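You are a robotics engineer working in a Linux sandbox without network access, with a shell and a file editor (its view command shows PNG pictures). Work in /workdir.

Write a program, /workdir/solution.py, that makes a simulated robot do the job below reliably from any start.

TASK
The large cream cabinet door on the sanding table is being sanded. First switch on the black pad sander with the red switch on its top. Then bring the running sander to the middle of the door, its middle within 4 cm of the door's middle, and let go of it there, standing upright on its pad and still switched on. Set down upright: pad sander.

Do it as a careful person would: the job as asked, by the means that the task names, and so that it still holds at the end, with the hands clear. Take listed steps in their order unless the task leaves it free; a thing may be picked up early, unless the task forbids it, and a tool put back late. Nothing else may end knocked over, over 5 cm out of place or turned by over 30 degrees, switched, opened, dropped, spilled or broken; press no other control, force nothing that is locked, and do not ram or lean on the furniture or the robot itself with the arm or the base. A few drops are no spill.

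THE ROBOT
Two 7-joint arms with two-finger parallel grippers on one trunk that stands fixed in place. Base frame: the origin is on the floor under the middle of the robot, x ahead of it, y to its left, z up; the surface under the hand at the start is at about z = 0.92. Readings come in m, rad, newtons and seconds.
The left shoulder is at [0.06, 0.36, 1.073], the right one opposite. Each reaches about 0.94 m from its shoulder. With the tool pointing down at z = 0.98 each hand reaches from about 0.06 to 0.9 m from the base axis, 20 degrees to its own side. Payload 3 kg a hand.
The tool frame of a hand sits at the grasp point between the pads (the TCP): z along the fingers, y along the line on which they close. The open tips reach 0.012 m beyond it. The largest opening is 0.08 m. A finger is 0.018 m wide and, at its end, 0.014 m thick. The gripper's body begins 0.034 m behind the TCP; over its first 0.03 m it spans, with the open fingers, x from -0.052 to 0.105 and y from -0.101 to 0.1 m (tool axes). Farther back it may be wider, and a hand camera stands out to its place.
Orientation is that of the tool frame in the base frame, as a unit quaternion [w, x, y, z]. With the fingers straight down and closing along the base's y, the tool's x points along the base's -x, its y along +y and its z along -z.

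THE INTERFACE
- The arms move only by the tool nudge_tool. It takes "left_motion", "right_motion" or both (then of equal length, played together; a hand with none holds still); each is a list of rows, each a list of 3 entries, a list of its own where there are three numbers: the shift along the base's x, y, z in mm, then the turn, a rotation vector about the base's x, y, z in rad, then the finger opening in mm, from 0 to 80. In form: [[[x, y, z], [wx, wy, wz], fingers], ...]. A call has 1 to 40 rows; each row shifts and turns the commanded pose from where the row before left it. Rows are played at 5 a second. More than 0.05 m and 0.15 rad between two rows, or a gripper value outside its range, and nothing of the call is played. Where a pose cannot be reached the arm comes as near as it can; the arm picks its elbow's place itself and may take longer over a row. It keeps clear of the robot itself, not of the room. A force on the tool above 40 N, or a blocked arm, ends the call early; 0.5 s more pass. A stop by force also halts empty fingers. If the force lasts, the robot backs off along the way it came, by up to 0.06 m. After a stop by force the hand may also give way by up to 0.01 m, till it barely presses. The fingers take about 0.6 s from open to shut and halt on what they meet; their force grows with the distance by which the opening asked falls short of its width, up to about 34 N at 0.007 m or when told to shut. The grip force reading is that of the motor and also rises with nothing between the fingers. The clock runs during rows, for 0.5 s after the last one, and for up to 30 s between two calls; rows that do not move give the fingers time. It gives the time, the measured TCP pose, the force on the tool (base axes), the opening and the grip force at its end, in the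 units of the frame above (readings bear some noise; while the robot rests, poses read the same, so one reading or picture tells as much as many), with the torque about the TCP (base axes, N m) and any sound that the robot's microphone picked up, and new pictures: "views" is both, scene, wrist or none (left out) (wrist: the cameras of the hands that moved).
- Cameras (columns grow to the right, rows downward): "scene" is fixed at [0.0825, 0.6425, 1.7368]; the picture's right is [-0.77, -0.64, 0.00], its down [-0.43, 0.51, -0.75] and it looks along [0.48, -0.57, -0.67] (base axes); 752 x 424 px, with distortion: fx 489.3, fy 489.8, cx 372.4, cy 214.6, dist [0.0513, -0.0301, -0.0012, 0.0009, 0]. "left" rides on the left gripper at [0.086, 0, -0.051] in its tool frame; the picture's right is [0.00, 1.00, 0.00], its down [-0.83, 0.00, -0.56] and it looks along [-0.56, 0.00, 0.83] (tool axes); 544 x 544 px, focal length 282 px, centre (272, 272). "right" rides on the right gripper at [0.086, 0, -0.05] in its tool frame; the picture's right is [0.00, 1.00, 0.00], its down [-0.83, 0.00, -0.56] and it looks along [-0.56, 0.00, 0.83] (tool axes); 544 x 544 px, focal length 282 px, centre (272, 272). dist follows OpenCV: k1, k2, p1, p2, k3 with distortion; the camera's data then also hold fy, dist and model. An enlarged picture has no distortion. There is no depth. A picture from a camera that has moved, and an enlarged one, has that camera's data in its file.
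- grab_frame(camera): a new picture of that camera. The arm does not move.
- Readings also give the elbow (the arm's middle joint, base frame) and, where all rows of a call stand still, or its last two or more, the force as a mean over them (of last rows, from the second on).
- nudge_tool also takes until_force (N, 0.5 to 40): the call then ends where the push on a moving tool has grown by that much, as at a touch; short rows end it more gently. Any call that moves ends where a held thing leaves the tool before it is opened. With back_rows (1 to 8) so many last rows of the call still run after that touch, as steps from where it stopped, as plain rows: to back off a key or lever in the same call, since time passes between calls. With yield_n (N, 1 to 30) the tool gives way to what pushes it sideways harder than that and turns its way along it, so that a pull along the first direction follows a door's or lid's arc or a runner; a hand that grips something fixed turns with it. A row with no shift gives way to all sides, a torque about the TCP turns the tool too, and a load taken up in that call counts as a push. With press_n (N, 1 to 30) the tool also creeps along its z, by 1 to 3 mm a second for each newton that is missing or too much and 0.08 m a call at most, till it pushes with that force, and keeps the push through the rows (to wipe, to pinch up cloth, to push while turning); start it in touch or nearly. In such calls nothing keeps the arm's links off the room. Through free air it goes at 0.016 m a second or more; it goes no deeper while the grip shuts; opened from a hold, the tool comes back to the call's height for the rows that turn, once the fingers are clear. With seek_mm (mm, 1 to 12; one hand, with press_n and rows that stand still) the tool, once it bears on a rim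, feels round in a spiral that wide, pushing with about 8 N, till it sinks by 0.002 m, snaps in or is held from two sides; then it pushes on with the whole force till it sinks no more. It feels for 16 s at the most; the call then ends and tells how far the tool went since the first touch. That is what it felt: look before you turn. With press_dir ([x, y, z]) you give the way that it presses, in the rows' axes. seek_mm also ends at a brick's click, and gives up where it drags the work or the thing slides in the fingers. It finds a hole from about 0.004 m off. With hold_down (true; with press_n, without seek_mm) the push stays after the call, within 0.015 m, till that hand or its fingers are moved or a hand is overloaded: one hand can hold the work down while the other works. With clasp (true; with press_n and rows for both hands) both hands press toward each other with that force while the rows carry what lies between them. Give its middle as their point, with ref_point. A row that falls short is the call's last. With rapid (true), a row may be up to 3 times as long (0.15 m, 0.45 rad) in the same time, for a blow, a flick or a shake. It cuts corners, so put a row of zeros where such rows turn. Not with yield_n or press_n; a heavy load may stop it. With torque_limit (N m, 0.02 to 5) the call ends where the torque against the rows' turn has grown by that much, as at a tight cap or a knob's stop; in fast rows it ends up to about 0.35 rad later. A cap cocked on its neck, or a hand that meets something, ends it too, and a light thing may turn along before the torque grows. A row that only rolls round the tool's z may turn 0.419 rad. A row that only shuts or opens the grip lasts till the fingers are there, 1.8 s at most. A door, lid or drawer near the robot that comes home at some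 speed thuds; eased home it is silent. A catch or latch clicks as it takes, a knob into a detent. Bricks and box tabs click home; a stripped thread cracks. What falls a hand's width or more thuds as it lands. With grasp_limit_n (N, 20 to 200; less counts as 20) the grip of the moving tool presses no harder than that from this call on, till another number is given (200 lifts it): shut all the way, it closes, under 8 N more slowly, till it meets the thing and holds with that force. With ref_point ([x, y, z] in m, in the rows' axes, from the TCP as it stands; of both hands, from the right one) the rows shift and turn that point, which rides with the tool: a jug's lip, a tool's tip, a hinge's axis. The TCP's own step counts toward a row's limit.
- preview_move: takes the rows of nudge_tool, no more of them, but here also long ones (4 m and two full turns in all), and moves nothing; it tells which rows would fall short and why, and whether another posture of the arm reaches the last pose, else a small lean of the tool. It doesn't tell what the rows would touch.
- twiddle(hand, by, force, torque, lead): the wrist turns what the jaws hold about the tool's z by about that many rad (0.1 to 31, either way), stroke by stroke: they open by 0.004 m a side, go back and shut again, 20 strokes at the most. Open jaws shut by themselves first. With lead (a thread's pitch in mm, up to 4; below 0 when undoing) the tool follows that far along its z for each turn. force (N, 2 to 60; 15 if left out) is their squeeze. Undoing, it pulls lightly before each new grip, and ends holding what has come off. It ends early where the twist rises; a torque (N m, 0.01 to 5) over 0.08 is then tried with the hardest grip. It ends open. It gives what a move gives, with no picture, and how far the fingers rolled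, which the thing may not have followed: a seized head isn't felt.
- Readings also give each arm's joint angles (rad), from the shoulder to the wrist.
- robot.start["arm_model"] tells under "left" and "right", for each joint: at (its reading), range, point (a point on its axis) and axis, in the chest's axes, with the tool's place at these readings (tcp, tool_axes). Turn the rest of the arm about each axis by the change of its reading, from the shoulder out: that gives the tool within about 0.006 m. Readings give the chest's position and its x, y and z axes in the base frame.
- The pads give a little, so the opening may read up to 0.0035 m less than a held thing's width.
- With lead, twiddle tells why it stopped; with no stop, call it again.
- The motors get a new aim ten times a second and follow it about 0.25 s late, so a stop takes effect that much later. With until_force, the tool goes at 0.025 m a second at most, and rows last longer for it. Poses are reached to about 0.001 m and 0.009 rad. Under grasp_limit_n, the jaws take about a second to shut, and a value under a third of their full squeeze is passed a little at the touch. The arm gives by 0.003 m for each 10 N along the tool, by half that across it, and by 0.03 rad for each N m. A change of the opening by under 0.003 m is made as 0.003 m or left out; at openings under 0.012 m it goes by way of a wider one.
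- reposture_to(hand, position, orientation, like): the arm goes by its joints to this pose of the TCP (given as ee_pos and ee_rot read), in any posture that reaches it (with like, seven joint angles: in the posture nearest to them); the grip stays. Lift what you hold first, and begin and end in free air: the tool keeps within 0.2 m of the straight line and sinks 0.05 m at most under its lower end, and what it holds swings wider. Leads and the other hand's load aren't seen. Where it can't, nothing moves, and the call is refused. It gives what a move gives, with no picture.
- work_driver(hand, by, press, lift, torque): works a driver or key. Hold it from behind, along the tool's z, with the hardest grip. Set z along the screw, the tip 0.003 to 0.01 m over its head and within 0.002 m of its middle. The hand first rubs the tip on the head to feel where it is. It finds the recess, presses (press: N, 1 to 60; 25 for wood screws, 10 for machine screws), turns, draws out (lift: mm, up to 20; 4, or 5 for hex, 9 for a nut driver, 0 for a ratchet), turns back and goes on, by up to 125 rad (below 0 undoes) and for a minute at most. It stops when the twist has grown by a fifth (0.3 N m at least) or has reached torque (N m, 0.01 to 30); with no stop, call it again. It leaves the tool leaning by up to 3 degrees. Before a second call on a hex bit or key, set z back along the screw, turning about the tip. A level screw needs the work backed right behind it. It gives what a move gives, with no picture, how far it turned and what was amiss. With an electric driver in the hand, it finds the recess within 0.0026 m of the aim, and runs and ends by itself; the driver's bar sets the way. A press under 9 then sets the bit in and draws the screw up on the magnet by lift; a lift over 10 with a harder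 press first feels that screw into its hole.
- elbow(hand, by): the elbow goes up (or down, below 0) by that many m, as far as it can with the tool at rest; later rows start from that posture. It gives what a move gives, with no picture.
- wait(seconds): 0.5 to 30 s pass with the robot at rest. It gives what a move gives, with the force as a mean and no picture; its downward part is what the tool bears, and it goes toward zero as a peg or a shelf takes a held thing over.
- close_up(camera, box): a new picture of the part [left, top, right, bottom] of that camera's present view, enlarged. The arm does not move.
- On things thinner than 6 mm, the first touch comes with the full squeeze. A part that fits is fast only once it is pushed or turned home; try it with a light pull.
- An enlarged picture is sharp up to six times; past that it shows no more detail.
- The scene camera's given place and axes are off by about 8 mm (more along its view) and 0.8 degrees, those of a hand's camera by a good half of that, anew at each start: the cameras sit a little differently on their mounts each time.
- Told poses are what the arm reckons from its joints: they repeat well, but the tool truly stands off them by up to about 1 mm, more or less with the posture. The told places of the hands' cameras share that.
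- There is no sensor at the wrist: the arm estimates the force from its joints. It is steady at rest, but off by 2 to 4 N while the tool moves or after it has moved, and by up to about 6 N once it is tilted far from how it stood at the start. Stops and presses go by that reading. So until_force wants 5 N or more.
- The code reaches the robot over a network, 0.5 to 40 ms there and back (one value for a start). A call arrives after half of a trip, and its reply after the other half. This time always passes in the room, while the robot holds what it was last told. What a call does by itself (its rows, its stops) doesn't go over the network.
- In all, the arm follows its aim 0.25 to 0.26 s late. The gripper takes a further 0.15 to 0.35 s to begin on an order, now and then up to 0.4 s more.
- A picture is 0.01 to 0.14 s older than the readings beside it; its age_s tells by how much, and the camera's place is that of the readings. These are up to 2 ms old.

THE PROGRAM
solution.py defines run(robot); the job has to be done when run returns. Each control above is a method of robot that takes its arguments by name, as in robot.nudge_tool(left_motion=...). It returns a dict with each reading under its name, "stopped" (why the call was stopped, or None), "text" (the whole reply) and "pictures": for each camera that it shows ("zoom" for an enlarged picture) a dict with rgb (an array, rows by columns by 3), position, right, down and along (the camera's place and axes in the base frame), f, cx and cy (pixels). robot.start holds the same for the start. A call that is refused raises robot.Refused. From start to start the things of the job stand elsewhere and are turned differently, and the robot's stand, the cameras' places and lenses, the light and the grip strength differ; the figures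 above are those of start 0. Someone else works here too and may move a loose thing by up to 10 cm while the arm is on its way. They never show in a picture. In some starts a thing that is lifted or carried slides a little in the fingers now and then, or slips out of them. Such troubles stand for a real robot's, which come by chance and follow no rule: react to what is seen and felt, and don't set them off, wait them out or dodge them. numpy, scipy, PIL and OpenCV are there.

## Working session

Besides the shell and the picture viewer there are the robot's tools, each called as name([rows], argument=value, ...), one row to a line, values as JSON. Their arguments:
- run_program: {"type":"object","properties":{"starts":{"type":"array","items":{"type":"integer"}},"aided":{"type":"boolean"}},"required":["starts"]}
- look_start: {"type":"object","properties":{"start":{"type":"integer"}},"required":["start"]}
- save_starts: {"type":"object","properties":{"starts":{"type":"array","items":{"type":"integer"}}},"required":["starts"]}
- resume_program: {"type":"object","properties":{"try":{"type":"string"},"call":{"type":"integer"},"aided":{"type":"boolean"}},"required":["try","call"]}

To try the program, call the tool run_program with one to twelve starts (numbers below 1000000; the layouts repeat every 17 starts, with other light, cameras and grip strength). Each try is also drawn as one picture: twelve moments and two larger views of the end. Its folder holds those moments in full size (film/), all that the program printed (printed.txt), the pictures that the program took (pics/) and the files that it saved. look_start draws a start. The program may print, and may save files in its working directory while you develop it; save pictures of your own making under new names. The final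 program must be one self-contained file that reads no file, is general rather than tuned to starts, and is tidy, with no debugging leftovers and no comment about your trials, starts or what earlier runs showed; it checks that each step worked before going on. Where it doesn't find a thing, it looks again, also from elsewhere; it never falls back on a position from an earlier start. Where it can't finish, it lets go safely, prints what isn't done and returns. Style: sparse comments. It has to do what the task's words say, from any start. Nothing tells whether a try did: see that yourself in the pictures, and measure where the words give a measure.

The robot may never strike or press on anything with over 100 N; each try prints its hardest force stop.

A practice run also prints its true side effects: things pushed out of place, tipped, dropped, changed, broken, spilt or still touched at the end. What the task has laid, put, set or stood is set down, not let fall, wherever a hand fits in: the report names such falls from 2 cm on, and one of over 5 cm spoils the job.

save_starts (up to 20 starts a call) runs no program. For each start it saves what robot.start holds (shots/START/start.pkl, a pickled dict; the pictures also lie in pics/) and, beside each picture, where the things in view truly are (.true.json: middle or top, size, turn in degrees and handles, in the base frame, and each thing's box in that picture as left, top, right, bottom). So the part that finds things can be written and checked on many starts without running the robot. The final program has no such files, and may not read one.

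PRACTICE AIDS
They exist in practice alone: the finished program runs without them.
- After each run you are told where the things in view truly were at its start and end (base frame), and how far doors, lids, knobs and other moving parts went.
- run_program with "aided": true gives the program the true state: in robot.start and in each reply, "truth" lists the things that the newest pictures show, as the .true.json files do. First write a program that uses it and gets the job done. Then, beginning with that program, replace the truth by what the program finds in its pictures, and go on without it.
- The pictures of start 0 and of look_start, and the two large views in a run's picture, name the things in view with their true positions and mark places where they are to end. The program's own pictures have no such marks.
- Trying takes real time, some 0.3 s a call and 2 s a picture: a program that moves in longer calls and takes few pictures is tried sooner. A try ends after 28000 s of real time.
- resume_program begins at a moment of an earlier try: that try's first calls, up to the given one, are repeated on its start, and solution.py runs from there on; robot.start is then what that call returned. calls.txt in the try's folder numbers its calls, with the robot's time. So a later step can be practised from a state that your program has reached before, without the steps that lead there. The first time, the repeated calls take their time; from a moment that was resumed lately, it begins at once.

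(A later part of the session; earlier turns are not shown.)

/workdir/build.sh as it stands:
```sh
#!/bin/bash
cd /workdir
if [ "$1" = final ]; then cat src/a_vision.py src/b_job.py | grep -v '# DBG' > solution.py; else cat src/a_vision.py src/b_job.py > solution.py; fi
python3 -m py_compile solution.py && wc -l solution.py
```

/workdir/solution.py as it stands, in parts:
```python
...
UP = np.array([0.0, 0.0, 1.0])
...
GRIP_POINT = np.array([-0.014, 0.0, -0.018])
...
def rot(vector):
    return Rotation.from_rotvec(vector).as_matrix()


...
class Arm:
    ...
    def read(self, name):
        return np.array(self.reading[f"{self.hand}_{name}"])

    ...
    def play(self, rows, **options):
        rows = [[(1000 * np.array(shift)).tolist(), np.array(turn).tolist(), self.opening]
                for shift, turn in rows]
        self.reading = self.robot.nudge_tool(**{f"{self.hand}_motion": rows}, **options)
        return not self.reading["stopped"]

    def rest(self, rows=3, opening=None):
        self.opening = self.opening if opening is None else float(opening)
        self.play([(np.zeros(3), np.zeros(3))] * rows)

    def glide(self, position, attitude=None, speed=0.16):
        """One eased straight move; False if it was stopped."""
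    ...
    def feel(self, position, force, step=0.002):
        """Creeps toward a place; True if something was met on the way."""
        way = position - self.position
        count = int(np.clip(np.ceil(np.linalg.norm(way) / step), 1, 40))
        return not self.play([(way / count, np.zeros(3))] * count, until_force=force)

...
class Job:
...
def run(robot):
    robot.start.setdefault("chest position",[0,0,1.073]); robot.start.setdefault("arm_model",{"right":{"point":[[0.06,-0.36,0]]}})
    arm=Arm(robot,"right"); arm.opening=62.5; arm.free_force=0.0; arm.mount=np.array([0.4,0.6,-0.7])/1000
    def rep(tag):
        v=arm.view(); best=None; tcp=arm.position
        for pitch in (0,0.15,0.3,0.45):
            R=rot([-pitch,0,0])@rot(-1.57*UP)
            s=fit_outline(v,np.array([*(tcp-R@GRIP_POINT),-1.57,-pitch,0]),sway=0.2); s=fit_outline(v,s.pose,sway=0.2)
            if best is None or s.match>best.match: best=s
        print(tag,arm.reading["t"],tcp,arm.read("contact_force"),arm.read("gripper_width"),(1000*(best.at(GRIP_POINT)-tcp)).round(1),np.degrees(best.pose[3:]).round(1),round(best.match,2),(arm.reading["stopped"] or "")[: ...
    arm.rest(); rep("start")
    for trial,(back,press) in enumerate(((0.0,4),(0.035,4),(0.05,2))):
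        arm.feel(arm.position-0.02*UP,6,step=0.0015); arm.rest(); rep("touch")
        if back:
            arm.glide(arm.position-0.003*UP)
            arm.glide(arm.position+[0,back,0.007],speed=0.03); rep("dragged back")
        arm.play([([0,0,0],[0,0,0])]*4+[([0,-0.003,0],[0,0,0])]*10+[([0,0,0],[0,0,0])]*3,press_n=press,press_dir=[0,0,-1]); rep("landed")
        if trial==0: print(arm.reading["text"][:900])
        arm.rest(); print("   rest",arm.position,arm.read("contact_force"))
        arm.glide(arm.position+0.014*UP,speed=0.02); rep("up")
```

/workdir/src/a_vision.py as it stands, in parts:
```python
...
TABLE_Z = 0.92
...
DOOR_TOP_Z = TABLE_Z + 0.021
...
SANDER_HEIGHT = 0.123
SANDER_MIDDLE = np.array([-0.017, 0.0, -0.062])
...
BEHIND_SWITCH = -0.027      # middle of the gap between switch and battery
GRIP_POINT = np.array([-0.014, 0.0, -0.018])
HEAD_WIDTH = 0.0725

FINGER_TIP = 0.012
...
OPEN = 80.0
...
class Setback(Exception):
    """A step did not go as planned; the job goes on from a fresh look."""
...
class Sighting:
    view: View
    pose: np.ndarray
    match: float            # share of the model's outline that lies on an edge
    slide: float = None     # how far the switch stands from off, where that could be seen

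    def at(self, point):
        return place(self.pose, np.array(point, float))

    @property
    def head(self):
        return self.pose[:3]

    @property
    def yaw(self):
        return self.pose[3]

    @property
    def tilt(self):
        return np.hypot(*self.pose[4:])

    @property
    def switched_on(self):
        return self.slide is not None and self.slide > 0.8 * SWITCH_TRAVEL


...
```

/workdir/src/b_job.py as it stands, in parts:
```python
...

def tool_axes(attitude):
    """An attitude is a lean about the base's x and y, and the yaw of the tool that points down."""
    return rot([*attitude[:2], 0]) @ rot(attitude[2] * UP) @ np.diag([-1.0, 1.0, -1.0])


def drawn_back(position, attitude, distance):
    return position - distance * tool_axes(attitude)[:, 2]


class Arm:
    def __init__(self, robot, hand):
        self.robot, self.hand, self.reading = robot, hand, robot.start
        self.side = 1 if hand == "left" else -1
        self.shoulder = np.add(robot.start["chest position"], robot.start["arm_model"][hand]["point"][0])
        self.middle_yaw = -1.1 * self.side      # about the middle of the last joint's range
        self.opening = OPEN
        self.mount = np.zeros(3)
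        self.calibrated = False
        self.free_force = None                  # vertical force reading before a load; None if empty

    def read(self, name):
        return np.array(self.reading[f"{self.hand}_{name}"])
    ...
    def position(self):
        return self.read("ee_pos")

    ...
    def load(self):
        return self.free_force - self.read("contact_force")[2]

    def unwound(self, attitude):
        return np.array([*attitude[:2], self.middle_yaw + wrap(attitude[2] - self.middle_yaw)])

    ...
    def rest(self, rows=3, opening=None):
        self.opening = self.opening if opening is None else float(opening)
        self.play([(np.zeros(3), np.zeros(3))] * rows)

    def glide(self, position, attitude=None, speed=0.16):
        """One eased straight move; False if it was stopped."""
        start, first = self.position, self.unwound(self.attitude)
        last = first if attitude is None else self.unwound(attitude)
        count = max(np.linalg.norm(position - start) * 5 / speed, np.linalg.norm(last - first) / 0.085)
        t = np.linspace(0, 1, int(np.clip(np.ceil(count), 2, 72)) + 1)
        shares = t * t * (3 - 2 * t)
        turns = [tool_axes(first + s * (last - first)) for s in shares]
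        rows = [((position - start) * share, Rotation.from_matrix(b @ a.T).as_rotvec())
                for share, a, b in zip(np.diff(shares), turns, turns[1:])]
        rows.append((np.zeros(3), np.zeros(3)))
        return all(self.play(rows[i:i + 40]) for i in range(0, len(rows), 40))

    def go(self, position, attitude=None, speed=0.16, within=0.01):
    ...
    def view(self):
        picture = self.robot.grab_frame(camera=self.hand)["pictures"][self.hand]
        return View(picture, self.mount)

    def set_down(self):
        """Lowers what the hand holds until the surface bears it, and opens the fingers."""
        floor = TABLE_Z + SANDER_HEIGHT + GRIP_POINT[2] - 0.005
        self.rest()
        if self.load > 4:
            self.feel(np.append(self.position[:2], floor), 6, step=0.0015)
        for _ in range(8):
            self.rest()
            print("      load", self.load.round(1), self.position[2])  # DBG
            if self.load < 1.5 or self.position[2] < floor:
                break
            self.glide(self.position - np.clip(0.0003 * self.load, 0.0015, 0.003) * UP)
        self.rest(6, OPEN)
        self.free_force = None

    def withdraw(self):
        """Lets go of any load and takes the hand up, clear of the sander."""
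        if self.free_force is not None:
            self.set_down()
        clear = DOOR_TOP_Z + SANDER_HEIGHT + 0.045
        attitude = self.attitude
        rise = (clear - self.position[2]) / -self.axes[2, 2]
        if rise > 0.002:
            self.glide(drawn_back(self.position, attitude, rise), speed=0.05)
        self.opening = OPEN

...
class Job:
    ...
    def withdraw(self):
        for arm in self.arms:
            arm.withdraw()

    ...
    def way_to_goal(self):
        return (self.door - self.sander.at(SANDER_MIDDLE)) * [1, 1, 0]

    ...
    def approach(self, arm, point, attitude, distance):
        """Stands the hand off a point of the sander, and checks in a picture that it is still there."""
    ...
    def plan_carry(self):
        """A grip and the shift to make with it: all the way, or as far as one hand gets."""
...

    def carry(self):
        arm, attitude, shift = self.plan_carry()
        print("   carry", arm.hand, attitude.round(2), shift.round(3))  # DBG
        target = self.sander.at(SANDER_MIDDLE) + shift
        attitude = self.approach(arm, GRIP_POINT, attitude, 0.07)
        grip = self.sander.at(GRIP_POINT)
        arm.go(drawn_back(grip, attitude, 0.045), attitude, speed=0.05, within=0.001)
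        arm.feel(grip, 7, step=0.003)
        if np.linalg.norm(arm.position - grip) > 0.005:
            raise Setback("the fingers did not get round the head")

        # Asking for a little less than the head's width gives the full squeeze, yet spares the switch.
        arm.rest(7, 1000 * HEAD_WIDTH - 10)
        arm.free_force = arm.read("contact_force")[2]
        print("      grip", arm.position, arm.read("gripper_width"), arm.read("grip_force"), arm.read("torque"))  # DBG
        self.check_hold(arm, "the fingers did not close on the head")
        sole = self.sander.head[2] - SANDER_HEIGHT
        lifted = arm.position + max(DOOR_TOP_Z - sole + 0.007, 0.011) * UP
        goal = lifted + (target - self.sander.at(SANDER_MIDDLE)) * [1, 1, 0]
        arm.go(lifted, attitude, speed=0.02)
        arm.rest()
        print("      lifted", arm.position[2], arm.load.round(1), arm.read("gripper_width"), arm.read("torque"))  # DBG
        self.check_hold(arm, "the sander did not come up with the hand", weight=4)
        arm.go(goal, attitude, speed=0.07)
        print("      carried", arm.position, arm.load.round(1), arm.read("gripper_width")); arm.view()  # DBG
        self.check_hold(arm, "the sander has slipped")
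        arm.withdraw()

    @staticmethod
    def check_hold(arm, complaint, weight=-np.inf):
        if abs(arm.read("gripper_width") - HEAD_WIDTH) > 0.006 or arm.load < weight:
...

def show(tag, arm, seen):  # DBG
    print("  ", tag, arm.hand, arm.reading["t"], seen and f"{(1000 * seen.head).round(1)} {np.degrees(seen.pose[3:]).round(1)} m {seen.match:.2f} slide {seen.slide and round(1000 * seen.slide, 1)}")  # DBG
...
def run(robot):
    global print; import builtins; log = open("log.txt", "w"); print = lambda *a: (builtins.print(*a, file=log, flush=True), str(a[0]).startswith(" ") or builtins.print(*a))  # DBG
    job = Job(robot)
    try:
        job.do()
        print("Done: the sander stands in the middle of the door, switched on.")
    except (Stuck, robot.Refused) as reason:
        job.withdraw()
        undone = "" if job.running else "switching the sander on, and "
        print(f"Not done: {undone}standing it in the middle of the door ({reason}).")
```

```bash
cd /workdir; python3 - <<'E'
s=open('solution.py').read()
i=s.index('    for trial,(back')
s=s[:i]+'''    for trial,(back,fwd) in enumerate(((0.03,0.03),(0.05,0.03))):
        arm.feel(arm.position-0.02*UP,6,step=0.0015); arm.rest()
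        # lever it about the rear edge: roll the hand, then turn the hand back while pressed
        n=10
        th=back/0.113
        edge=np.array([0,0.042,-0.105])
        p0=arm.position
        rows=[]
        for k in range(n):
            a=-(rot([-th*(k+1)/n,0,0])@edge)+(rot([-th*k/n,0,0])@edge)
            rows.append((a,[0,0,0]))
        arm.glide(arm.position-0.006*UP); rep("pressed")
        arm.play(rows); rep("swung")
        arm.glide(arm.position+0.008*UP,speed=0.02); arm.rest(); rep("up")
        if arm.load>4: arm.feel(arm.position-0.02*UP,6,step=0.0015); arm.rest(); rep("touch")
        arm.play([([0,0,0],[0,0,0])]*3+[([0,-fwd/15,0],[0,0,0])]*15+[([0,0,0],[0,0,0])]*3,press_n=float(np.clip(arm.load+2,1,14)),press_dir=[0,0,-1]); rep("landed")
        if trial==0: arm.glide(arm.position+0.014*UP,speed=0.02); rep("up")
    arm.rest(6,80); rep("open")
'''
open('solution.py','w').write(s)
E
```

```text
(no output)
```

resume_program(try="010_start206", call=32)

```text
start 206: the program ran to its end; ended at 119 s after 34 calls; force stops 0; side effects: none; picture: runs/012_start206/film.png
truly, at the start (base frame, m): sander switch middle [0.62, -0.003, 1.062], slid to 0.0 (shut 0.0, open 0.01); pad sander middle [0.62, 0.007, 0.997], turned -90.0 degrees; large cabinet door middle [0.65, -0.239, 0.93], turned -90.0 degrees; sander battery middle [0.62, 0.055, 1.05], turned -90.0 degrees
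truly, at the end (base frame, m): sander switch middle [0.649, -0.234, 1.062], slid to 0.01 (shut 0.0, open 0.01); pad sander middle [0.649, -0.214, 0.997], turned -90.0 degrees; large cabinet door middle [0.65, -0.239, 0.93], turned -90.0 degrees; sander battery middle [0.649, -0.166, 1.05], turned -90.0 degrees
truly, parts that move: sander switch slides from 0 (shut) to 10 (open) mm: 0 at the start, 0 to 10 on the way, 10 at the end
start 60.1 [ 0.6476 -0.2363  1.0533] [ 0.4  0.7 -8.9] 0.0724 [ 0.3 -1.9  1. ] [-90.3   1.   -0.5] 0.88 
pressed 66.5 [ 0.6486 -0.2361  1.0415] [2.5 3.1 4.1] 0.0724 [-0.  -2.4  1.3] [-90.5   1.2  -0.5] 0.87 
swung 70.6 [ 0.6475 -0.207   1.0424] [ 1.5 -0.2 -9.3] 0.0724 [-0.1 -2.5  1.3] [-90.5   1.1  -0.5] 0.88 
up 74.7 [ 0.6473 -0.2071  1.0507] [ 0.9  0.6 -9.4] 0.0724 [ 0.2 -2.5  1.3] [-90.5   1.1  -0.6] 0.88 
touch 79.5 [ 0.6482 -0.2068  1.0414] [ 0.7  0.  -7.8] 0.0724 [-0.2 -2.4  1.6] [-90.6   1.2  -0.5] 0.87 
landed 85.8 [ 0.648  -0.2376  1.0412] [ 0.  -0.1  0.6] 0.0724 [ 0.  -2.2  1.7] [-90.7   1.2  -0.4] 0.88 
up 89.0 [ 0.6477 -0.2371  1.0523] [ 1.   0.3 -9.4] 0.0724 [ 0.2 -2.7  1.8] [-91.3   1.3  -0.6] 0.81 
pressed 95.6 [ 0.6481 -0.237   1.0414] [0.9 1.4 4.4] 0.0723 [ 0.5 -3.   3.6] [-92.2   3.6  -0.9] 0.77 
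swung 99.4 [ 0.6477 -0.1876  1.0432] [-0.1 -0.1 -8.6] 0.0724 [-0.1 -3.   4. ] [-90.8   3.9  -0.5] 0.84 
up 103.4 [ 0.6473 -0.1878  1.0515] [ 0.8  0.8 -9.6] 0.0723 [ 0.3 -2.8  3.9] [-90.8   3.7  -0.4] 0.84 
touch 108.8 [ 0.6479 -0.1879  1.0419] [ 1.   0.  -8.1] 0.0723 [ 0.3 -1.8  1.2] [-90.6   0.7  -0.4] 0.86 
landed 114.8 [ 0.6474 -0.218   1.0415] [0.  0.7 2.3] 0.0723 [ 0.7 -2.4  2.2] [-93.    2.5  -1.2] 0.71 
open 119.4 [ 0.6473 -0.2178  1.0416] [ 1.  -0.6  0.2] 0.08 [ 0.6 -2.3  1.3] [-91.3   1.4  -0.7] 0.82
```

```bash
cd /workdir; grep -n grab runs/009_start206/calls.txt | tr '\n' ';' | cut -c1-900; python3 - <<'E'
s=open('solution.py').read()
i=s.index('    for trial,(back')
s=s[:i].replace('    arm.rest(); rep("start")','    GRIP_POINT[0]=-0.004; arm.rest(); rep("start")')+'''    fwd=0.035
    if arm.load>4: arm.feel(arm.position-0.02*UP,6,step=0.0015); arm.rest(); rep("touch")
    arm.play([([0,0,0],[0,0,0])]*3+[([0,-fwd/15,0],[0,0,0])]*15+[([0,0,0],[0,0,0])]*3,press_n=float(np.clip(arm.load+2,1,14)),press_dir=[0,0,-1]); rep("landed")
    arm.rest(6,80); rep("open")
'''
open('solution.py','w').write(s)
E
```

```text
3:3 7.0 s grab_frame;5:5 9.4 s grab_frame;7:7 12.5 s grab_frame;9:9 15.1 s grab_frame;11:11 16.6 s grab_frame;22:22 37.2 s grab_frame;24:24 43.7 s grab_frame;26:26 45.0 s grab_frame;33:33 58.9 s grab_frame;45:45 78.2 s grab_frame;47:47 84.0 s grab_frame;49:49 85.2 s grab_frame;56:56 96.0 s grab_frame;62:62 107.4 s grab_frame;64:64 113.1 s grab_frame;66:66 114.3 s grab_frame;73:73 125.4 s grab_frame;82:82 140.4 s grab_frame;84:84 146.4 s grab_frame;86:86 147.7 s grab_frame;93:93 158.6 s grab_frame;99:99 169.3 s grab_frame;101:101 175.4 s grab_frame;103:103 176.6 s grab_frame;110:110 187.9 s grab_frame;116:116 198.5 s grab_frame;118:118 200.8 s grab_frame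;120:120 204.0 s grab_frame;123:123 209.5 s grab_frame;125:125 213.0 s grab_frame;128:128 218.6 s grab_frame;130:130 221.6 s grab_frame;133:133 227.1 s grab_frame;135:135 230.4 s grab_frame;138:138 235.6 s grab_frame;140:140 239.1 s grab_f
```

resume_program(try="009_start206", call=110)

```text
start 206: the program ran to its end; ended at 198 s after 6 calls; force stops 0; side effects: none; picture: runs/013_start206/film.png
truly, at the start (base frame, m): sander switch middle [0.62, -0.003, 1.062], slid to 0.0 (shut 0.0, open 0.01); pad sander middle [0.62, 0.007, 0.997], turned -90.0 degrees; large cabinet door middle [0.65, -0.239, 0.93], turned -90.0 degrees; sander battery middle [0.62, 0.055, 1.05], turned -90.0 degrees
truly, at the end (base frame, m): sander switch middle [0.65, -0.32, 1.062], slid to 0.01 (shut 0.0, open 0.01); pad sander middle [0.65, -0.3, 0.997], turned -91.0 degrees; large cabinet door middle [0.65, -0.239, 0.93], turned -90.0 degrees; sander battery middle [0.651, -0.252, 1.05], turned -91.0 degrees
truly, parts that move: sander switch slides from 0 (shut) to 10 (open) mm: 0 at the start, 0 to 10 on the way, 10 at the end
start 189.1 [ 0.648  -0.2455  1.0582] [ 3.9 -1.2  1.7] 0.0725 [ 1.1  8.8 -5.3] [-90.5 -33.9  -1.4] 0.71 
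landed 194.8 [ 0.6477 -0.2801  1.0548] [ 3.8 -0.2  1.3] 0.0725 [ 0.7  2.7 -2.4] [-90.4 -16.2  -0.7] 0.79 
open 198.2 [ 0.6477 -0.2802  1.0548] [1.3 0.5 1.9] 0.08 [  2.  -34.8 -12.7] [-91.3   0.3  -0. ] 0.93
```

resume_program(try="009_start206", call=73)

```text
start 206: the program ran to its end; ended at 140 s after 9 calls; force stops 0; side effects: none; picture: runs/014_start206/film.png
truly, at the start (base frame, m): sander switch middle [0.62, -0.003, 1.062], slid to 0.0 (shut 0.0, open 0.01); pad sander middle [0.62, 0.007, 0.997], turned -90.0 degrees; large cabinet door middle [0.65, -0.239, 0.93], turned -90.0 degrees; sander battery middle [0.62, 0.055, 1.05], turned -90.0 degrees
truly, at the end (base frame, m): sander switch middle [0.649, -0.284, 1.062], slid to 0.01 (shut 0.0, open 0.01); pad sander middle [0.649, -0.264, 0.997], turned -90.0 degrees; large cabinet door middle [0.65, -0.239, 0.93], turned -90.0 degrees; sander battery middle [0.65, -0.216, 1.05], turned -90.0 degrees
truly, parts that move: sander switch slides from 0 (shut) to 10 (open) mm: 0 at the start, 0 to 10 on the way, 10 at the end
start 126.5 [ 0.6482 -0.2443  1.0523] [ 1.3 -0.5 -8.7] 0.0725 [ 1.3  2.9 -0.5] [-90.5 -14.8  -0.3] 0.77 
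touch 129.9 [ 0.6483 -0.2447  1.0518] [ 1.4 -0.3 -8.2] 0.0725 [ 1.   2.9 -0.7] [-90.5 -14.8  -0.2] 0.78 
landed 135.9 [ 0.6479 -0.2785  1.041 ] [0.2 4.4 0.9] 0.0725 [ 0.7 -1.4  1.5] [-90.6   0.9  -0.1] 0.9 
open 139.9 [ 0.6479 -0.2786  1.0409] [1.1 1.9 0.9] 0.08 [ 0.7 -1.3  1.7] [-90.7   0.9  -0.1] 0.89
```

```bash
cd /workdir; python3 - <<'E'
p='src/b_job.py'; s=open(p).read()
a=s.index('    def set_down(self):'); b=s.index('    def withdraw(self):\n        """Lets go')
s=s[:a]+'''    def grasp(self, ahead):
        """Asks for a little less than the head's width: the full squeeze, yet the switch is spared."""
        self.rest(7, 1000 * HEAD_WIDTH - 10)
        self.free_force, self.ahead = self.read("contact_force")[2], ahead

    def set_down(self):
        """Lowers the sander, glides it forward so that a tilted pad comes flat, and lets go."""
        self.rest()
        if self.load > BORNE:
            floor = TABLE_Z + SANDER_HEIGHT + GRIP_POINT[2] - 0.005
            self.feel(np.append(self.position[:2], floor), 6, step=0.0015)
            self.rest()
        if self.holding or self.load > BORNE:
            glide = [(RUN_OUT / 12 * self.ahead, np.zeros(3))] * 12
            self.play(3 * PAUSE + glide + 4 * PAUSE, press_n=float(np.clip(self.load + 2, 1, 14)),
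                      press_dir=[0, 0, -1])
        print("      down", self.load.round(1), self.position, self.read("gripper_width"))  # DBG
        self.rest(6, OPEN)
        self.free_force = None

'''+s[b:]
s=s.replace('''        self.free_force = None                  # vertical force reading before a load; None if empty
''','''        self.free_force = None                  # vertical force reading before a load; None if empty
        self.ahead = None                       # where the front of the held sander points
''')
s=s.replace('''    def unwound(self, attitude):''','''    @property
    def holding(self):
        return abs(self.read("gripper_width") - HEAD_WIDTH) < 0.003

    def unwound(self, attitude):''')
s=s.replace('''self.play([(np.zeros(3), np.zeros(3))] * rows)''','''self.play(rows * PAUSE)''')
s=s.replace('''        rows.append((np.zeros(3), np.zeros(3)))
''','''        rows += PAUSE
''')
s=s.replace('''def tool_axes(attitude):''','''PAUSE = [(np.zeros(3), np.zeros(3))]


def tool_axes(attitude):''',1)
a=s.index('    def carry(self):'); b=s.index('def show(')
s=s[:a]+'''    def carry(self):
        arm, attitude, shift = self.plan_carry()
        print("   carry", arm.hand, attitude.round(2), shift.round(3))  # DBG
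        target = self.sander.at(SANDER_MIDDLE) + shift
        attitude = self.approach(arm, GRIP_POINT, attitude, 0.07)

        # A leaning hand reaches less deep, to keep its palm off the switch.
        grip = drawn_back(self.sander.at(GRIP_POINT), attitude, 0.012 * np.hypot(*attitude[:2]))
        arm.go(drawn_back(grip, attitude, 0.04), attitude, speed=0.05, within=0.001)
        arm.feel(grip, 7, step=0.003)
        if np.linalg.norm(arm.position - grip) > 0.005:
            raise Setback("the fingers did not get round the head")
        arm.grasp(ahead=rot(self.sander.yaw * UP)[:, 0])
        print("      grip", arm.position, arm.read("gripper_width"), arm.read("grip_force"))  # DBG
        if not arm.holding:
            raise Setback("the fingers did not close on the head")

        sole = self.sander.head[2] - SANDER_HEIGHT
        lifted = arm.position + max(DOOR_TOP_Z - sole + 0.008, 0.012) * UP
        way = (target - self.sander.at(SANDER_MIDDLE)) * [1, 1, 0] - RUN_OUT * arm.ahead
        for share in np.linspace(0, 1, int(np.linalg.norm(way) / 0.08) + 2):
            arm.go(lifted + share * way, attitude, speed=0.06 if share else 0.02)
            arm.rest()
            print("      carried", arm.position, arm.load.round(1), arm.read("gripper_width")); arm.view()  # DBG
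            if not arm.holding or arm.load < BORNE:
                raise Setback("the sander has slipped in the fingers")
        arm.withdraw()


'''+s[b:]
s=s.replace('''        print("Done: the sander stands in the middle of the door, switched on.")''','''        gap = 1000 * np.linalg.norm(job.way_to_goal())
        print(f"Done: the sander stands, switched on, {gap:.0f} mm from the middle of the door.")''')
open(p,'w').write(s)
p='src/a_vision.py'; s=open(p).read()
s=s.replace('''GRIP_POINT = np.array([-0.014, 0.0, -0.018])
HEAD_WIDTH = 0.0725
''','''GRIP_POINT = np.array([-0.014, 0.0, -0.018])    # toward the battery, where it hangs level
HEAD_WIDTH = 0.0725
BORNE = 4.0                 # load in N from which the hand, and not the door, bears the sander
RUN_OUT = 0.03              # the last stretch, glided on the pad
''')
open(p,'w').write(s)
E
./build.sh; for r in runs/009_start{200,203,204,207,208,209,211}; do echo $r; grep -E "survey|door \[" $r/log.txt; done
```

```text
722 solution.py
runs/009_start200
   survey right 40.4 [ 627.9   73.6 1055.3] [-90.3   0.   -0. ] m 0.93 slide 10.8
      door [ 0.652  -0.1511  0.941 ] (90, 0.98, [0.84, 0.88, 0.9, 0.84])
   survey right 86.2 [ 655.8 -163.7 1053.4] [-90.8   0.1   0. ] m 0.97 slide 10.7
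      door [ 0.648      -0.15791101  0.941     ] (90, 0.98, [0.85, 0.88, 0.88, 0.85])
runs/009_start203
   survey right 40.0 [ 688.1   75.2 1054.3] [-89.8  -0.   -0. ] m 0.94 slide 9.5
      door [ 0.712  -0.1518  0.941 ] (90, 0.95, [0.86, 0.87, 0.9, 0.84])
   survey right 89.7 [ 715.  -170.9 1055.8] [-90.2  -0.   -0. ] m 0.98 slide 9.8
      door [ 0.712     -0.1524125  0.941    ] (90, 0.94, [0.86, 0.89, 0.88, 0.85])
runs/009_start204
   survey right 41.0 [ 543.8  179.7 1059.9] [-90.3   0.1   0. ] m 0.94 slide 10.5
      door [ 0.572  -0.0434  0.941 ] (90, 0.93, [0.84, 0.85, 0.97, 0.86])
   survey right 88.2 [ 573.3  -57.8 1054.4] [-90.6   0.    0. ] m 0.99 slide 10.7
      door [ 0.576      -0.04545469  0.941     ] (90, 0.91, [0.86, 0.86, 0.98, 0.85])
runs/009_start207
   survey right 42.4 [ 623.2  186.8 1060.8] [-90.3   0.1  -0. ] m 0.91 slide 10.8
      door [ 0.652  -0.0344  0.941 ] (90, 0.91, [0.85, 0.85, 0.85, 0.84])
   survey right 89.8 [ 655.1  -71.  1057.5] [-90.7   0.1  -0. ] m 0.98 slide 10.7
      door [ 0.652      -0.04142716  0.941     ] (90, 0.9, [0.81, 0.78, 0.84, 0.77])
runs/009_start208
   survey right 41.1 [ 724.1  100.7 1057.2] [-89.4  -0.   -0.1] m 0.91 slide 9.9
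      door [ 0.752 -0.128  0.941] (90, 0.95, [0.84, 0.88, 0.86, 0.8])
   survey right 92.6 [ 755.9 -154.6 1056.8] [-89.7  -0.    0. ] m 0.98 slide 10.4
      door [ 0.748      -0.11991448  0.941     ] (90, 0.92, [0.85, 0.87, 0.86, 0.8])
runs/009_start209
   survey right 38.8 [ 616.1  -31.2 1058.6] [-89.5   0.   -0. ] m 0.95 slide 10.0
      door [ 0.644      -0.25640485  0.941     ] (90, 0.94, [0.88, 0.97, 0.89, 0.84])
   survey right 82.2 [ 646.3 -276.1 1055.9] [-90.2   0.    0. ] m 0.99 slide 10.3
      door [ 0.644      -0.25481074  0.941     ] (90, 0.91, [0.86, 0.96, 0.89, 0.84])
runs/009_start211
   survey right 40.0 [ 618.1   37.2 1065.8] [-89.8   0.   -0. ] m 0.92 slide 10.6
      door [ 0.648  -0.1864  0.941 ] (90, 0.96, [0.82, 0.59, 0.77, 0.67])
   survey right 88.7 [ 653.  -200.6 1057.7] [-90.7   0.1   0. ] m 0.98 slide 10.5
      door [ 0.648     -0.1838838  0.941    ] (90, 0.93, [0.85, 0.77, 0.85, 0.76])
```

run_program(starts=[300,301,302,303,304,305,306,307,308,309,310,311])

```text
start 300: the program ran to its end; ended at 93 s after 57 calls; force stops 0; side effects: none; picture: runs/015_start300/film.png
truly, at the start (base frame, m): sander switch middle [0.62, 0.039, 1.062], slid to 0.0 (shut 0.0, open 0.01); pad sander middle [0.62, 0.049, 0.997], turned -90.0 degrees; large cabinet door middle [0.65, -0.197, 0.93], turned -90.0 degrees; sander battery middle [0.62, 0.097, 1.05], turned -90.0 degrees
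truly, at the end (base frame, m): sander switch middle [0.654, -0.212, 1.062], slid to 0.01 (shut 0.0, open 0.01); pad sander middle [0.654, -0.192, 0.997], turned -90.0 degrees; large cabinet door middle [0.65, -0.197, 0.93], turned -90.0 degrees; sander battery middle [0.654, -0.144, 1.05], turned -90.0 degrees
truly, parts that move: sander switch slides from 0 (shut) to 10 (open) mm: 0 at the start, 0 to 10 on the way, 10 at the end
Done: the sander stands, switched on, 9 mm from the middle of the door.

start 301: the program ran to its end; ended at 91 s after 57 calls; force stops 0; side effects: none; picture: runs/015_start301/film.png
truly, at the start (base frame, m): sander switch middle [0.727, 0.086, 1.062], slid to 0.0 (shut 0.0, open 0.01); pad sander middle [0.727, 0.096, 0.997], turned -90.0 degrees; large cabinet door middle [0.757, -0.15, 0.93], turned -90.0 degrees; sander battery middle [0.727, 0.144, 1.05], turned -90.0 degrees
truly, at the end (base frame, m): sander switch middle [0.761, -0.172, 1.062], slid to 0.01 (shut 0.0, open 0.01); pad sander middle [0.761, -0.152, 0.997], turned -90.0 degrees; large cabinet door middle [0.757, -0.15, 0.93], turned -90.0 degrees; sander battery middle [0.761, -0.104, 1.05], turned -90.0 degrees
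truly, parts that move: sander switch slides from 0 (shut) to 10 (open) mm: 0 at the start, 0 to 10 on the way, 10 at the end
Done: the sander stands, switched on, 9 mm from the middle of the door.

start 302: the program ran to its end; ended at 93 s after 58 calls; force stops 0; side effects: none; picture: runs/015_start302/film.png
truly, at the start (base frame, m): sander switch middle [0.62, 0.07, 1.062], slid to 0.0 (shut 0.0, open 0.01); pad sander middle [0.62, 0.08, 0.997], turned -90.0 degrees; large cabinet door middle [0.65, -0.166, 0.93], turned -90.0 degrees; sander battery middle [0.62, 0.128, 1.05], turned -90.0 degrees
truly, at the end (base frame, m): sander switch middle [0.648, -0.179, 1.062], slid to 0.0099 (shut 0.0, open 0.01); pad sander middle [0.648, -0.159, 0.997], turned -91.0 degrees; large cabinet door middle [0.65, -0.166, 0.93], turned -90.0 degrees; sander battery middle [0.649, -0.111, 1.05], turned -91.0 degrees
truly, parts that move: sander switch slides from 0 (shut) to 10 (open) mm: 0 at the start, 0 to 10 on the way, 9.9 at the end
Done: the sander stands, switched on, 6 mm from the middle of the door.

start 303: the program ran to its end; ended at 138 s after 80 calls; force stops 0; side effects: none; picture: runs/015_start303/film.png
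truly, at the start (base frame, m): sander switch middle [0.743, 0.186, 1.062], slid to 0.0 (shut 0.0, open 0.01); pad sander middle [0.743, 0.196, 0.997], turned -90.0 degrees; large cabinet door middle [0.773, -0.05, 0.93], turned -90.0 degrees; sander battery middle [0.743, 0.244, 1.05], turned -90.0 degrees
truly, at the end (base frame, m): sander switch middle [0.769, -0.072, 1.062], slid to 0.01 (shut 0.0, open 0.01); pad sander middle [0.77, -0.052, 0.997], turned -91.0 degrees; large cabinet door middle [0.773, -0.05, 0.93], turned -90.0 degrees; sander battery middle [0.77, -0.004, 1.05], turned -91.0 degrees
truly, parts that move: sander switch slides from 0 (shut) to 10 (open) mm: 0 at the start, 0 to 10 on the way, 10 at the end
Done: the sander stands, switched on, 2 mm from the middle of the door.

start 304: the program ran to its end; ended at 94 s after 57 calls; force stops 0; side effects: none; picture: runs/015_start304/film.png
truly, at the start (base frame, m): sander switch middle [0.684, 0.086, 1.062], slid to 0.0 (shut 0.0, open 0.01); pad sander middle [0.684, 0.096, 0.997], turned -90.0 degrees; large cabinet door middle [0.714, -0.15, 0.93], turned -90.0 degrees
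truly, at the end (base frame, m): sander switch middle [0.719, -0.166, 1.062], slid to 0.0099 (shut 0.0, open 0.01); pad sander middle [0.719, -0.146, 0.997], turned -91.0 degrees; large cabinet door middle [0.714, -0.15, 0.93], turned -90.0 degrees; sander battery middle [0.72, -0.098, 1.05], turned -91.0 degrees
truly, parts that move: sander switch slides from 0 (shut) to 10 (open) mm: 0 at the start, 0 to 10 on the way, 9.9 at the end
Done: the sander stands, switched on, 11 mm from the middle of the door.

start 305: the program ran to its end; ended at 96 s after 57 calls; force stops 0; side effects: none; picture: runs/015_start305/film.png
truly, at the start (base frame, m): sander switch middle [0.684, 0.086, 1.062], slid to 0.0 (shut 0.0, open 0.01); pad sander middle [0.684, 0.096, 0.997], turned -90.0 degrees; large cabinet door middle [0.714, -0.15, 0.93], turned -90.0 degrees; sander battery middle [0.684, 0.144, 1.05], turned -90.0 degrees
truly, at the end (base frame, m): sander switch middle [0.705, -0.179, 1.062], slid to 0.01 (shut 0.0, open 0.01); pad sander middle [0.705, -0.159, 0.997], turned -90.0 degrees; large cabinet door middle [0.714, -0.15, 0.93], turned -90.0 degrees; sander battery middle [0.706, -0.111, 1.05], turned -90.0 degrees
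truly, parts that move: sander switch slides from 0 (shut) to 10 (open) mm: 0 at the start, 0 to 10 on the way, 10 at the end
Done: the sander stands, switched on, 11 mm from the middle of the door.

start 306: the program ran to its end; ended at 94 s after 57 calls; force stops 0; side effects: none; picture: runs/015_start306/film.png
truly, at the start (base frame, m): sander switch middle [0.548, 0.186, 1.062], slid to 0.0 (shut 0.0, open 0.01); pad sander middle [0.548, 0.196, 0.997], turned -90.0 degrees; large cabinet door middle [0.578, -0.05, 0.93], turned -90.0 degrees; sander battery middle [0.548, 0.244, 1.05], turned -90.0 degrees
truly, at the end (base frame, m): sander switch middle [0.561, -0.064, 1.062], slid to 0.01 (shut 0.0, open 0.01); pad sander middle [0.561, -0.044, 0.997], turned -90.0 degrees; large cabinet door middle [0.578, -0.05, 0.93], turned -90.0 degrees; sander battery middle [0.562, 0.004, 1.05], turned -90.0 degrees
truly, parts that move: sander switch slides from 0 (shut) to 10 (open) mm: 0 at the start, 0 to 10 on the way, 10 at the end
Done: the sander stands, switched on, 12 mm from the middle of the door.

start 307: the program ran to its end; ended at 95 s after 57 calls; force stops 0; side effects: none; picture: runs/015_start307/film.png
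truly, at the start (base frame, m): sander switch middle [0.5, 0.186, 1.062], slid to 0.0 (shut 0.0, open 0.01); pad sander middle [0.5, 0.196, 0.997], turned -90.0 degrees; large cabinet door middle [0.53, -0.05, 0.93], turned -90.0 degrees; sander battery middle [0.5, 0.244, 1.05], turned -90.0 degrees
truly, at the end (base frame, m): sander switch middle [0.528, -0.066, 1.062], slid to 0.01 (shut 0.0, open 0.01); pad sander middle [0.528, -0.046, 0.997], turned -90.0 degrees; large cabinet door middle [0.53, -0.05, 0.93], turned -90.0 degrees; sander battery middle [0.528, 0.002, 1.05], turned -90.0 degrees
truly, parts that move: sander switch slides from 0 (shut) to 10 (open) mm: 0 at the start, 0 to 10 on the way, 10 at the end
Done: the sander stands, switched on, 4 mm from the middle of the door.

start 308: the program ran to its end; ended at 82 s after 49 calls; force stops 0; side effects: none; picture: runs/015_start308/film.png
truly, at the start (base frame, m): sander switch middle [0.62, -0.003, 1.062], slid to 0.0 (shut 0.0, open 0.01); pad sander middle [0.62, 0.007, 0.997], turned -90.0 degrees; large cabinet door middle [0.65, -0.239, 0.93], turned -90.0 degrees; sander battery middle [0.62, 0.055, 1.05], turned -90.0 degrees
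truly, at the end (base frame, m): sander switch middle [0.648, -0.253, 1.062], slid to 0.01 (shut 0.0, open 0.01); pad sander middle [0.648, -0.233, 0.997], turned -90.0 degrees; large cabinet door middle [0.65, -0.239, 0.93], turned -90.0 degrees; sander battery middle [0.648, -0.185, 1.05], turned -90.0 degrees
truly, parts that move: sander switch slides from 0 (shut) to 10 (open) mm: 0 at the start, 0 to 10 on the way, 10 at the end
Done: the sander stands, switched on, 7 mm from the middle of the door.

start 309: the program ran to its end; ended at 121 s after 71 calls; force stops 0; side effects: none; picture: runs/015_start309/film.png
truly, at the start (base frame, m): sander switch middle [0.62, 0.188, 1.062], slid to 0.0 (shut 0.0, open 0.01); pad sander middle [0.62, 0.198, 0.997], turned -90.0 degrees; large cabinet door middle [0.65, -0.048, 0.93], turned -90.0 degrees; sander battery middle [0.62, 0.246, 1.05], turned -90.0 degrees
truly, at the end (base frame, m): sander switch middle [0.652, -0.071, 1.062], slid to 0.01 (shut 0.0, open 0.01); pad sander middle [0.652, -0.051, 0.997], turned -90.0 degrees; large cabinet door middle [0.65, -0.048, 0.93], turned -90.0 degrees; sander battery middle [0.653, -0.003, 1.05], turned -90.0 degrees
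truly, parts that move: sander switch slides from 0 (shut) to 10 (open) mm: 0 at the start, 0 to 10 on the way, 10 at the end
Looking again: the views of the sander disagree.
Done: the sander stands, switched on, 8 mm from the middle of the door.

start 310: the program ran to its end; ended at 95 s after 58 calls; force stops 0; side effects: none; picture: runs/015_start310/film.png
truly, at the start (base frame, m): sander switch middle [0.72, 0.117, 1.062], slid to 0.0 (shut 0.0, open 0.01); pad sander middle [0.72, 0.127, 0.997], turned -90.0 degrees; large cabinet door middle [0.75, -0.119, 0.93], turned -90.0 degrees; sander battery middle [0.72, 0.175, 1.05], turned -90.0 degrees
truly, at the end (base frame, m): sander switch middle [0.753, -0.139, 1.062], slid to 0.01 (shut 0.0, open 0.01); pad sander middle [0.753, -0.119, 0.997], turned -90.0 degrees; large cabinet door middle [0.75, -0.119, 0.93], turned -90.0 degrees; sander battery middle [0.753, -0.071, 1.05], turned -90.0 degrees
truly, parts that move: sander switch slides from 0 (shut) to 10 (open) mm: 0 at the start, 0 to 10 on the way, 10 at the end
Done: the sander stands, switched on, 6 mm from the middle of the door.

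start 311: the program ran to its end; ended at 84 s after 51 calls; force stops 0; side effects: none; picture: runs/015_start311/film.png
truly, at the start (base frame, m): sander switch middle [0.62, -0.024, 1.062], slid to 0.0 (shut 0.0, open 0.01); pad sander middle [0.62, -0.014, 0.997], turned -90.0 degrees; large cabinet door middle [0.65, -0.26, 0.93], turned -90.0 degrees; sander battery middle [0.62, 0.034, 1.05], turned -90.0 degrees
truly, at the end (base frame, m): sander switch middle [0.653, -0.272, 1.062], slid to 0.01 (shut 0.0, open 0.01); pad sander middle [0.653, -0.252, 0.997], turned -90.0 degrees; large cabinet door middle [0.65, -0.26, 0.93], turned -90.0 degrees; sander battery middle [0.653, -0.204, 1.05], turned -90.0 degrees
truly, parts that move: sander switch slides from 0 (shut) to 10 (open) mm: 0 at the start, 0 to 10 on the way, 10 at the end
Done: the sander stands, switched on, 11 mm from the middle of the door.
```

```bash
cd /workdir; cat runs/015_start309/log.txt; echo; echo matches; cat runs/015_*/log.txt | grep -oP ' m \K[0-9.]+' | sort -n | head -12 | tr '\n' ' '; echo; grep -h -E "mount" runs/015_*/log.txt | tr -s ' ' | tr '\n' ';'; echo; grep -h -E "touch" runs/015_*/log.txt | awk '{print $NF}' | tr '\n' ' '; echo; grep -h "pushed" runs/015_*/log.txt | sed 's/.*\] \[/[/' | tr '\n' ' '; echo; grep -h -E " grip " runs/015_*/log.txt | awk '{print $(NF-1),$NF}' | tr '\n' ';'; echo; grep -h carried runs/015_*/log.txt | awk '{print $(NF-1)}' | sort -n | tr '\n' ' '; echo; grep -h " down" runs/015_*/log.txt
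```

```text
   look left 7.4 [ 621.2  182.5 1053.6] [-89.6  -0.1   0.4] m 0.97 slide 0.3
   look left 9.8 [ 620.6  178.3 1054.4] [-89.6  -0.1   0.8] m 0.96 slide 0.0
   look left 12.9 [ 615.4  183.  1053.8] [-93.8  -4.2  -7.1] m 0.73 slide 2.6
   look left 16.6 [ 618.2  181.8 1053.6] [-90.   -0.2  -0. ] m 0.97 slide 0.0
      mount [ 2.8  3.6 -5.7] 3.1
Looking again: the views of the sander disagree.
   survey right 24.4 [ 630.   178.9 1049.3] [-90.1  -0.   -0.1] m 0.94 slide -0.4
      door [ 0.652  -0.0555  0.941 ] (90, 0.97, [0.83, 0.83, 0.89, 0.85])
   look left 32.1 [ 621.1  182.6 1053.9] [-89.6  -0.    0.4] m 0.97 slide 0.4
   look left 34.6 [ 620.4  178.1 1054.2] [-89.7  -0.    0.7] m 0.93 slide 0.0
   look left 37.6 [ 620.1  180.5 1052.9] [-90.3  -0.9   0.5] m 0.86 slide 0.6
   look left 40.2 [ 618.3  181.3 1053.7] [-90.   -0.2  -0.1] m 0.97 slide 0.2
      mount [ 1.5  3.5 -6.4] 0.8
   look left 41.4 [ 619.6  182.2 1061.8] [-90.    0.1   0. ] m 0.93 slide 0.2
      stop: 48.6 row 15 (left hand): the force on the tool changed by as muc [ 1.  -0.2 -0.7] 0.0
      touch [0.6198 0.1892 1.079 ] -1.8
      pushed [0.6205 0.193  1.0753] [ 1.4  2.9 -1.3]
   survey right 66.6 [ 631.1  177.7 1047.5] [-89.7  -0.   -0. ] m 0.94 slide 9.4
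      door [ 0.652 -0.053  0.941] (90, 0.98, [0.79, 0.86, 0.87, 0.85])
   carry right [0.25 0.   1.58] [ 0.021 -0.248 -0.   ]
   look right 71.7 [ 626.2  179.2 1051.9] [-89.9  -0.    0.2] m 0.95 slide 10.6
   look right 74.1 [ 628.7  176.3 1056.1] [-90.2  -0.1   0.5] m 0.98 slide 10.6
   look right 77.2 [ 627.7  182.9 1055.2] [-90.3  -0.2  -0.1] m 0.89 slide 10.7
   look right 79.8 [ 623.7  186.6 1055.1] [-90.7  -0.   -0.7] m 0.95 slide 10.7
      mount [ 3.2 -2.  -8.8] 0.6
   look right 81.2 [ 619.8  178.9 1059.9] [-90.7   0.1  -0.6] m 0.94 slide 10.2
      grip [0.6201 0.1914 1.0445] 0.0725 26.6
      carried [0.6205 0.1915 1.0566] 10.5 0.0725
      carried [0.6303 0.119  1.0566] 9.5 0.0725
      carried [0.6418 0.0448 1.0562] 11.6 0.0725
      carried [ 0.6512 -0.0275  1.0574] 10.0 0.0725
      stop: 105.4 row 10 (right hand): the force on the tool changed by as mu [ 2.1 -0.4 -8.7] 0.0725
      down -0.8 [ 0.6512 -0.0562  1.0447] 0.0725
   survey right 121.5 [ 655.9  -70.2 1055. ] [-90.8  -0.    0. ] m 0.97 slide 10.2
      door [ 0.648      -0.05082454  0.941     ] (90, 0.98, [0.84, 0.87, 0.88, 0.82])
Done: the sander stands, switched on, 8 mm from the middle of the door.

matches
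0.73 0.74 0.79 0.81 0.81 0.83 0.83 0.84 0.85 0.86 0.86 0.87 
 mount [-3. 5. 5.3] 2.9; mount [ 0.1 -1.7 -4. ] 0.7; mount [ 4.2 -2.7 -1.3] 0.2; mount [ 1.6 -3.2 1. ] 0.3; mount [-5.1 2.9 9.4] 0.5; mount [ 2.5 -0.3 -0.6] 0.6; mount [ 1.9 -3.4 10. ] 1.3; mount [-1.8 -0.2 -3.5] 0.4; mount [ 4.3 -0.2 -5.2] 1.1; mount [ 1. -4.8 -6. ] 0.7; mount [-4.2 -0.6 -3.8] 0.6; mount [7.5 4.5 6. ] 0.5; mount [0.1 0.3 4. ] 0.5; mount [-3.4 5.3 2.7] 0.3; mount [-0.5 -0.2 -5.2] 0.5; mount [-1.4 1.5 5.7] 0.5; mount [ 0.4 -0.6 4.6] 0.7; mount [ 2.8 3.6 -5.7] 3.1; mount [ 1.5 3.5 -6.4] 0.8; mount [ 3.2 -2. -8.8] 0.6; mount [-1. -0.6 6.9] 0.4; mount [-1.6 -0. -0.5] 0.4; mount [-0.3 3.9 -7.7] 0.4;
-1.9 -1.5 -2.3 -2.3 -1.8 -2.1 -1.8 -1.4 -1.1 -1.8 -2.6 0.4 
[-0.1  3.8 -0.4] [-1.1  3.7  0.3] [ 0.3  3.9 -0.3] [0.  2.7 2.1] [ 0.1  3.4 -0.5] [-2.2  2.9 -0.7] [0.2 4.  1.1] [1.2 2.8 0.9] [-0.8  2.5  0.9] [ 1.4  2.9 -1.3] [-1.2  3.4 -1.6] [ 0.1  5.2 -0.6] 
0.0722 33.9;0.0725 24.0;0.0723 23.2;0.072 41.1;0.072 41.1;0.0721 42.6;0.0725 21.7;0.0723 30.9;0.072 31.9;0.0722 40.7;0.0725 26.6;0.0722 26.7;0.0722 20.5;
7.6 8.0 8.1 8.5 8.5 8.5 8.6 8.6 8.8 8.9 9.0 9.0 9.1 9.3 9.4 9.5 9.5 9.7 9.7 9.7 9.7 9.7 9.9 9.9 9.9 10.0 10.0 10.0 10.1 10.1 10.2 10.2 10.2 10.2 10.4 10.5 10.9 11.0 11.0 11.1 11.2 11.3 11.5 11.5 11.6 11.9 11.9 12.0 12.2 12.8 
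      down 1.8 [ 0.6528 -0.1962  1.045 ] 0.0722
      down -1.2 [ 0.7596 -0.1577  1.0452] 0.0722
      down -0.5 [ 0.6475 -0.1639  1.0476] 0.0723
      down 8.4 [0.7557 0.0712 1.052 ] 0.0697
      down -2.8 [ 0.7691 -0.0564  1.047 ] 0.072
      down -0.1 [ 0.719  -0.1491  1.0448] 0.0721
      down -1.3 [ 0.7043 -0.1602  1.043 ] 0.0724
      down -1.5 [ 0.5596 -0.0449  1.0434] 0.0723
      down -1.2 [ 0.5267 -0.051   1.0467] 0.072
      down 0.4 [ 0.6477 -0.2386  1.0463] 0.0721
      down -0.8 [ 0.6512 -0.0562  1.0447] 0.0725
      down -1.3 [ 0.7514 -0.1236  1.0498] 0.0721
      down -0.3 [ 0.652 -0.257  1.046] 0.0722
```

```bash
cd /workdir; sed -n '9,60p' runs/015_start303/log.txt; head -7 runs/015_start300/log.txt; grep -l -E " m 0\.7" runs/015_*/log.txt;  grep -h -E " m 0\.7" runs/015_*/log.txt; ls runs/015_start309/pics | grep png | head -8; ls runs/015_start300/pics | grep png | head -8
```

```text
      pushed [0.7434 0.1907 1.0742] [0.  2.7 2.1]
   survey right 41.5 [ 742.9  178.5 1053. ] [-89.7   0.    0. ] m 0.92 slide 9.8
      door [ 0.768 -0.049  0.941] (90, 0.9, [0.82, 0.87, 0.88, 0.84])
   carry left [ 0.    0.   -1.57] [ 0.013 -0.122 -0.   ]
   look left 51.0 [ 742.9  176.8 1061.8] [-90.6  -0.3   0. ] m 0.88 slide 9.9
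   look left 52.3 [ 742.9  177.2 1061.9] [-90.6  -0.    0. ] m 0.92 slide 9.9
      grip [0.7429 0.1913 1.0444] 0.072 41.1
      carried [0.7432 0.1913 1.056 ] 8.6 0.072
      carried [0.749  0.1454 1.0561] 8.0 0.072
      carried [0.7562 0.1009 1.0565] 8.5 0.072
      stop: 71.0 row 9 (left hand): the force on the tool changed by as much [ 0.7 -1.6  2. ] 0.0697
      down 8.4 [0.7557 0.0712 1.052 ] 0.0697
   survey right 88.0 [ 755.5   55.7 1053.2] [-90.3   0.    0. ] m 0.92 slide 9.6
      door [ 0.768  -0.0528  0.941 ] (90, 0.89, [0.85, 0.8, 0.89, 0.85])
   carry right [ 0.5  -0.    1.57] [ 0.012 -0.126 -0.   ]
   look right 92.2 [ 757.3   57.7 1057.2] [-90.5  -0.2   0.5] m 0.91 slide 10.2
   look right 94.7 [ 758.7   56.6 1056.8] [-90.8  -0.2   0.8] m 0.96 slide 10.2
   look right 97.8 [ 755.8   57.9 1057.1] [-91.   -0.6  -0.1] m 0.91 slide 10.6
   look right 100.4 [ 754.2   57.5 1056.3] [-90.9  -0.3  -0.6] m 0.89 slide 10.2
      mount [-1.8 -0.2 -3.5] 0.4
   look right 102.4 [ 755.    54.7 1059. ] [-91.1  -0.2  -0.7] m 0.92 slide None
      grip [0.7567 0.0665 1.0469] 0.072 41.1
      carried [0.7565 0.0659 1.0588] 10.1 0.072
      carried [0.763  0.0191 1.0601] 9.5 0.072
      carried [ 0.7696 -0.0275  1.0602] 9.1 0.072
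      stop: 121.5 row 12 (right hand): the force on the tool changed by as mu [-0.7  1.5 -8.5] 0.072
      down -2.8 [ 0.7691 -0.0564  1.047 ] 0.072
   survey right 138.0 [ 767.2  -69.9 1056.9] [-90.1   0.    0. ] m 0.99 slide 9.6
      door [ 0.768      -0.05050189  0.941     ] (90, 0.88, [0.83, 0.89, 0.87, 0.86])
Done: the sander stands, switched on, 2 mm from the middle of the door.
   look left 6.4 [ 613.8   38.1 1063.2] [-89.9   0.    1.4] m 0.97 slide 0.4
   look left 8.9 [ 614.7   38.8 1062.3] [-90.3  -0.    1.5] m 0.95 slide -0.0
   look left 11.8 [ 615.8   44.3 1062.6] [-93.6  -2.8  -6.3] m 0.79 slide 2.3
   look left 15.3 [ 624.4   41.2 1062.6] [-90.3   0.5   0. ] m 0.97 slide 0.0
      mount [-3.   5.   5.3] 2.9
   look left 16.5 [ 621.6   33.3 1061.6] [-90.4   0.6   0.1] m 0.95 slide -0.1
      stop: 23.8 row 16 (left hand): the force on the tool changed by as muc [-0.7 -0.8  1.8] 0.0
runs/015_start300/log.txt
runs/015_start309/log.txt
runs/015_start310/log.txt
   look left 11.8 [ 615.8   44.3 1062.6] [-93.6  -2.8  -6.3] m 0.79 slide 2.3
   look left 12.9 [ 615.4  183.  1053.8] [-93.8  -4.2  -7.1] m 0.73 slide 2.6
   look right 55.2 [ 720.   108.3 1059. ] [-89.7   3.5  -0.1] m 0.74 slide None
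000_left.png
000_right.png
000_scene.png
004_left.png
006_left.png
009_left.png
011_left.png
015_right.png
000_left.png
000_right.png
000_scene.png
004_left.png
006_left.png
009_left.png
011_left.png
013_left.png
```

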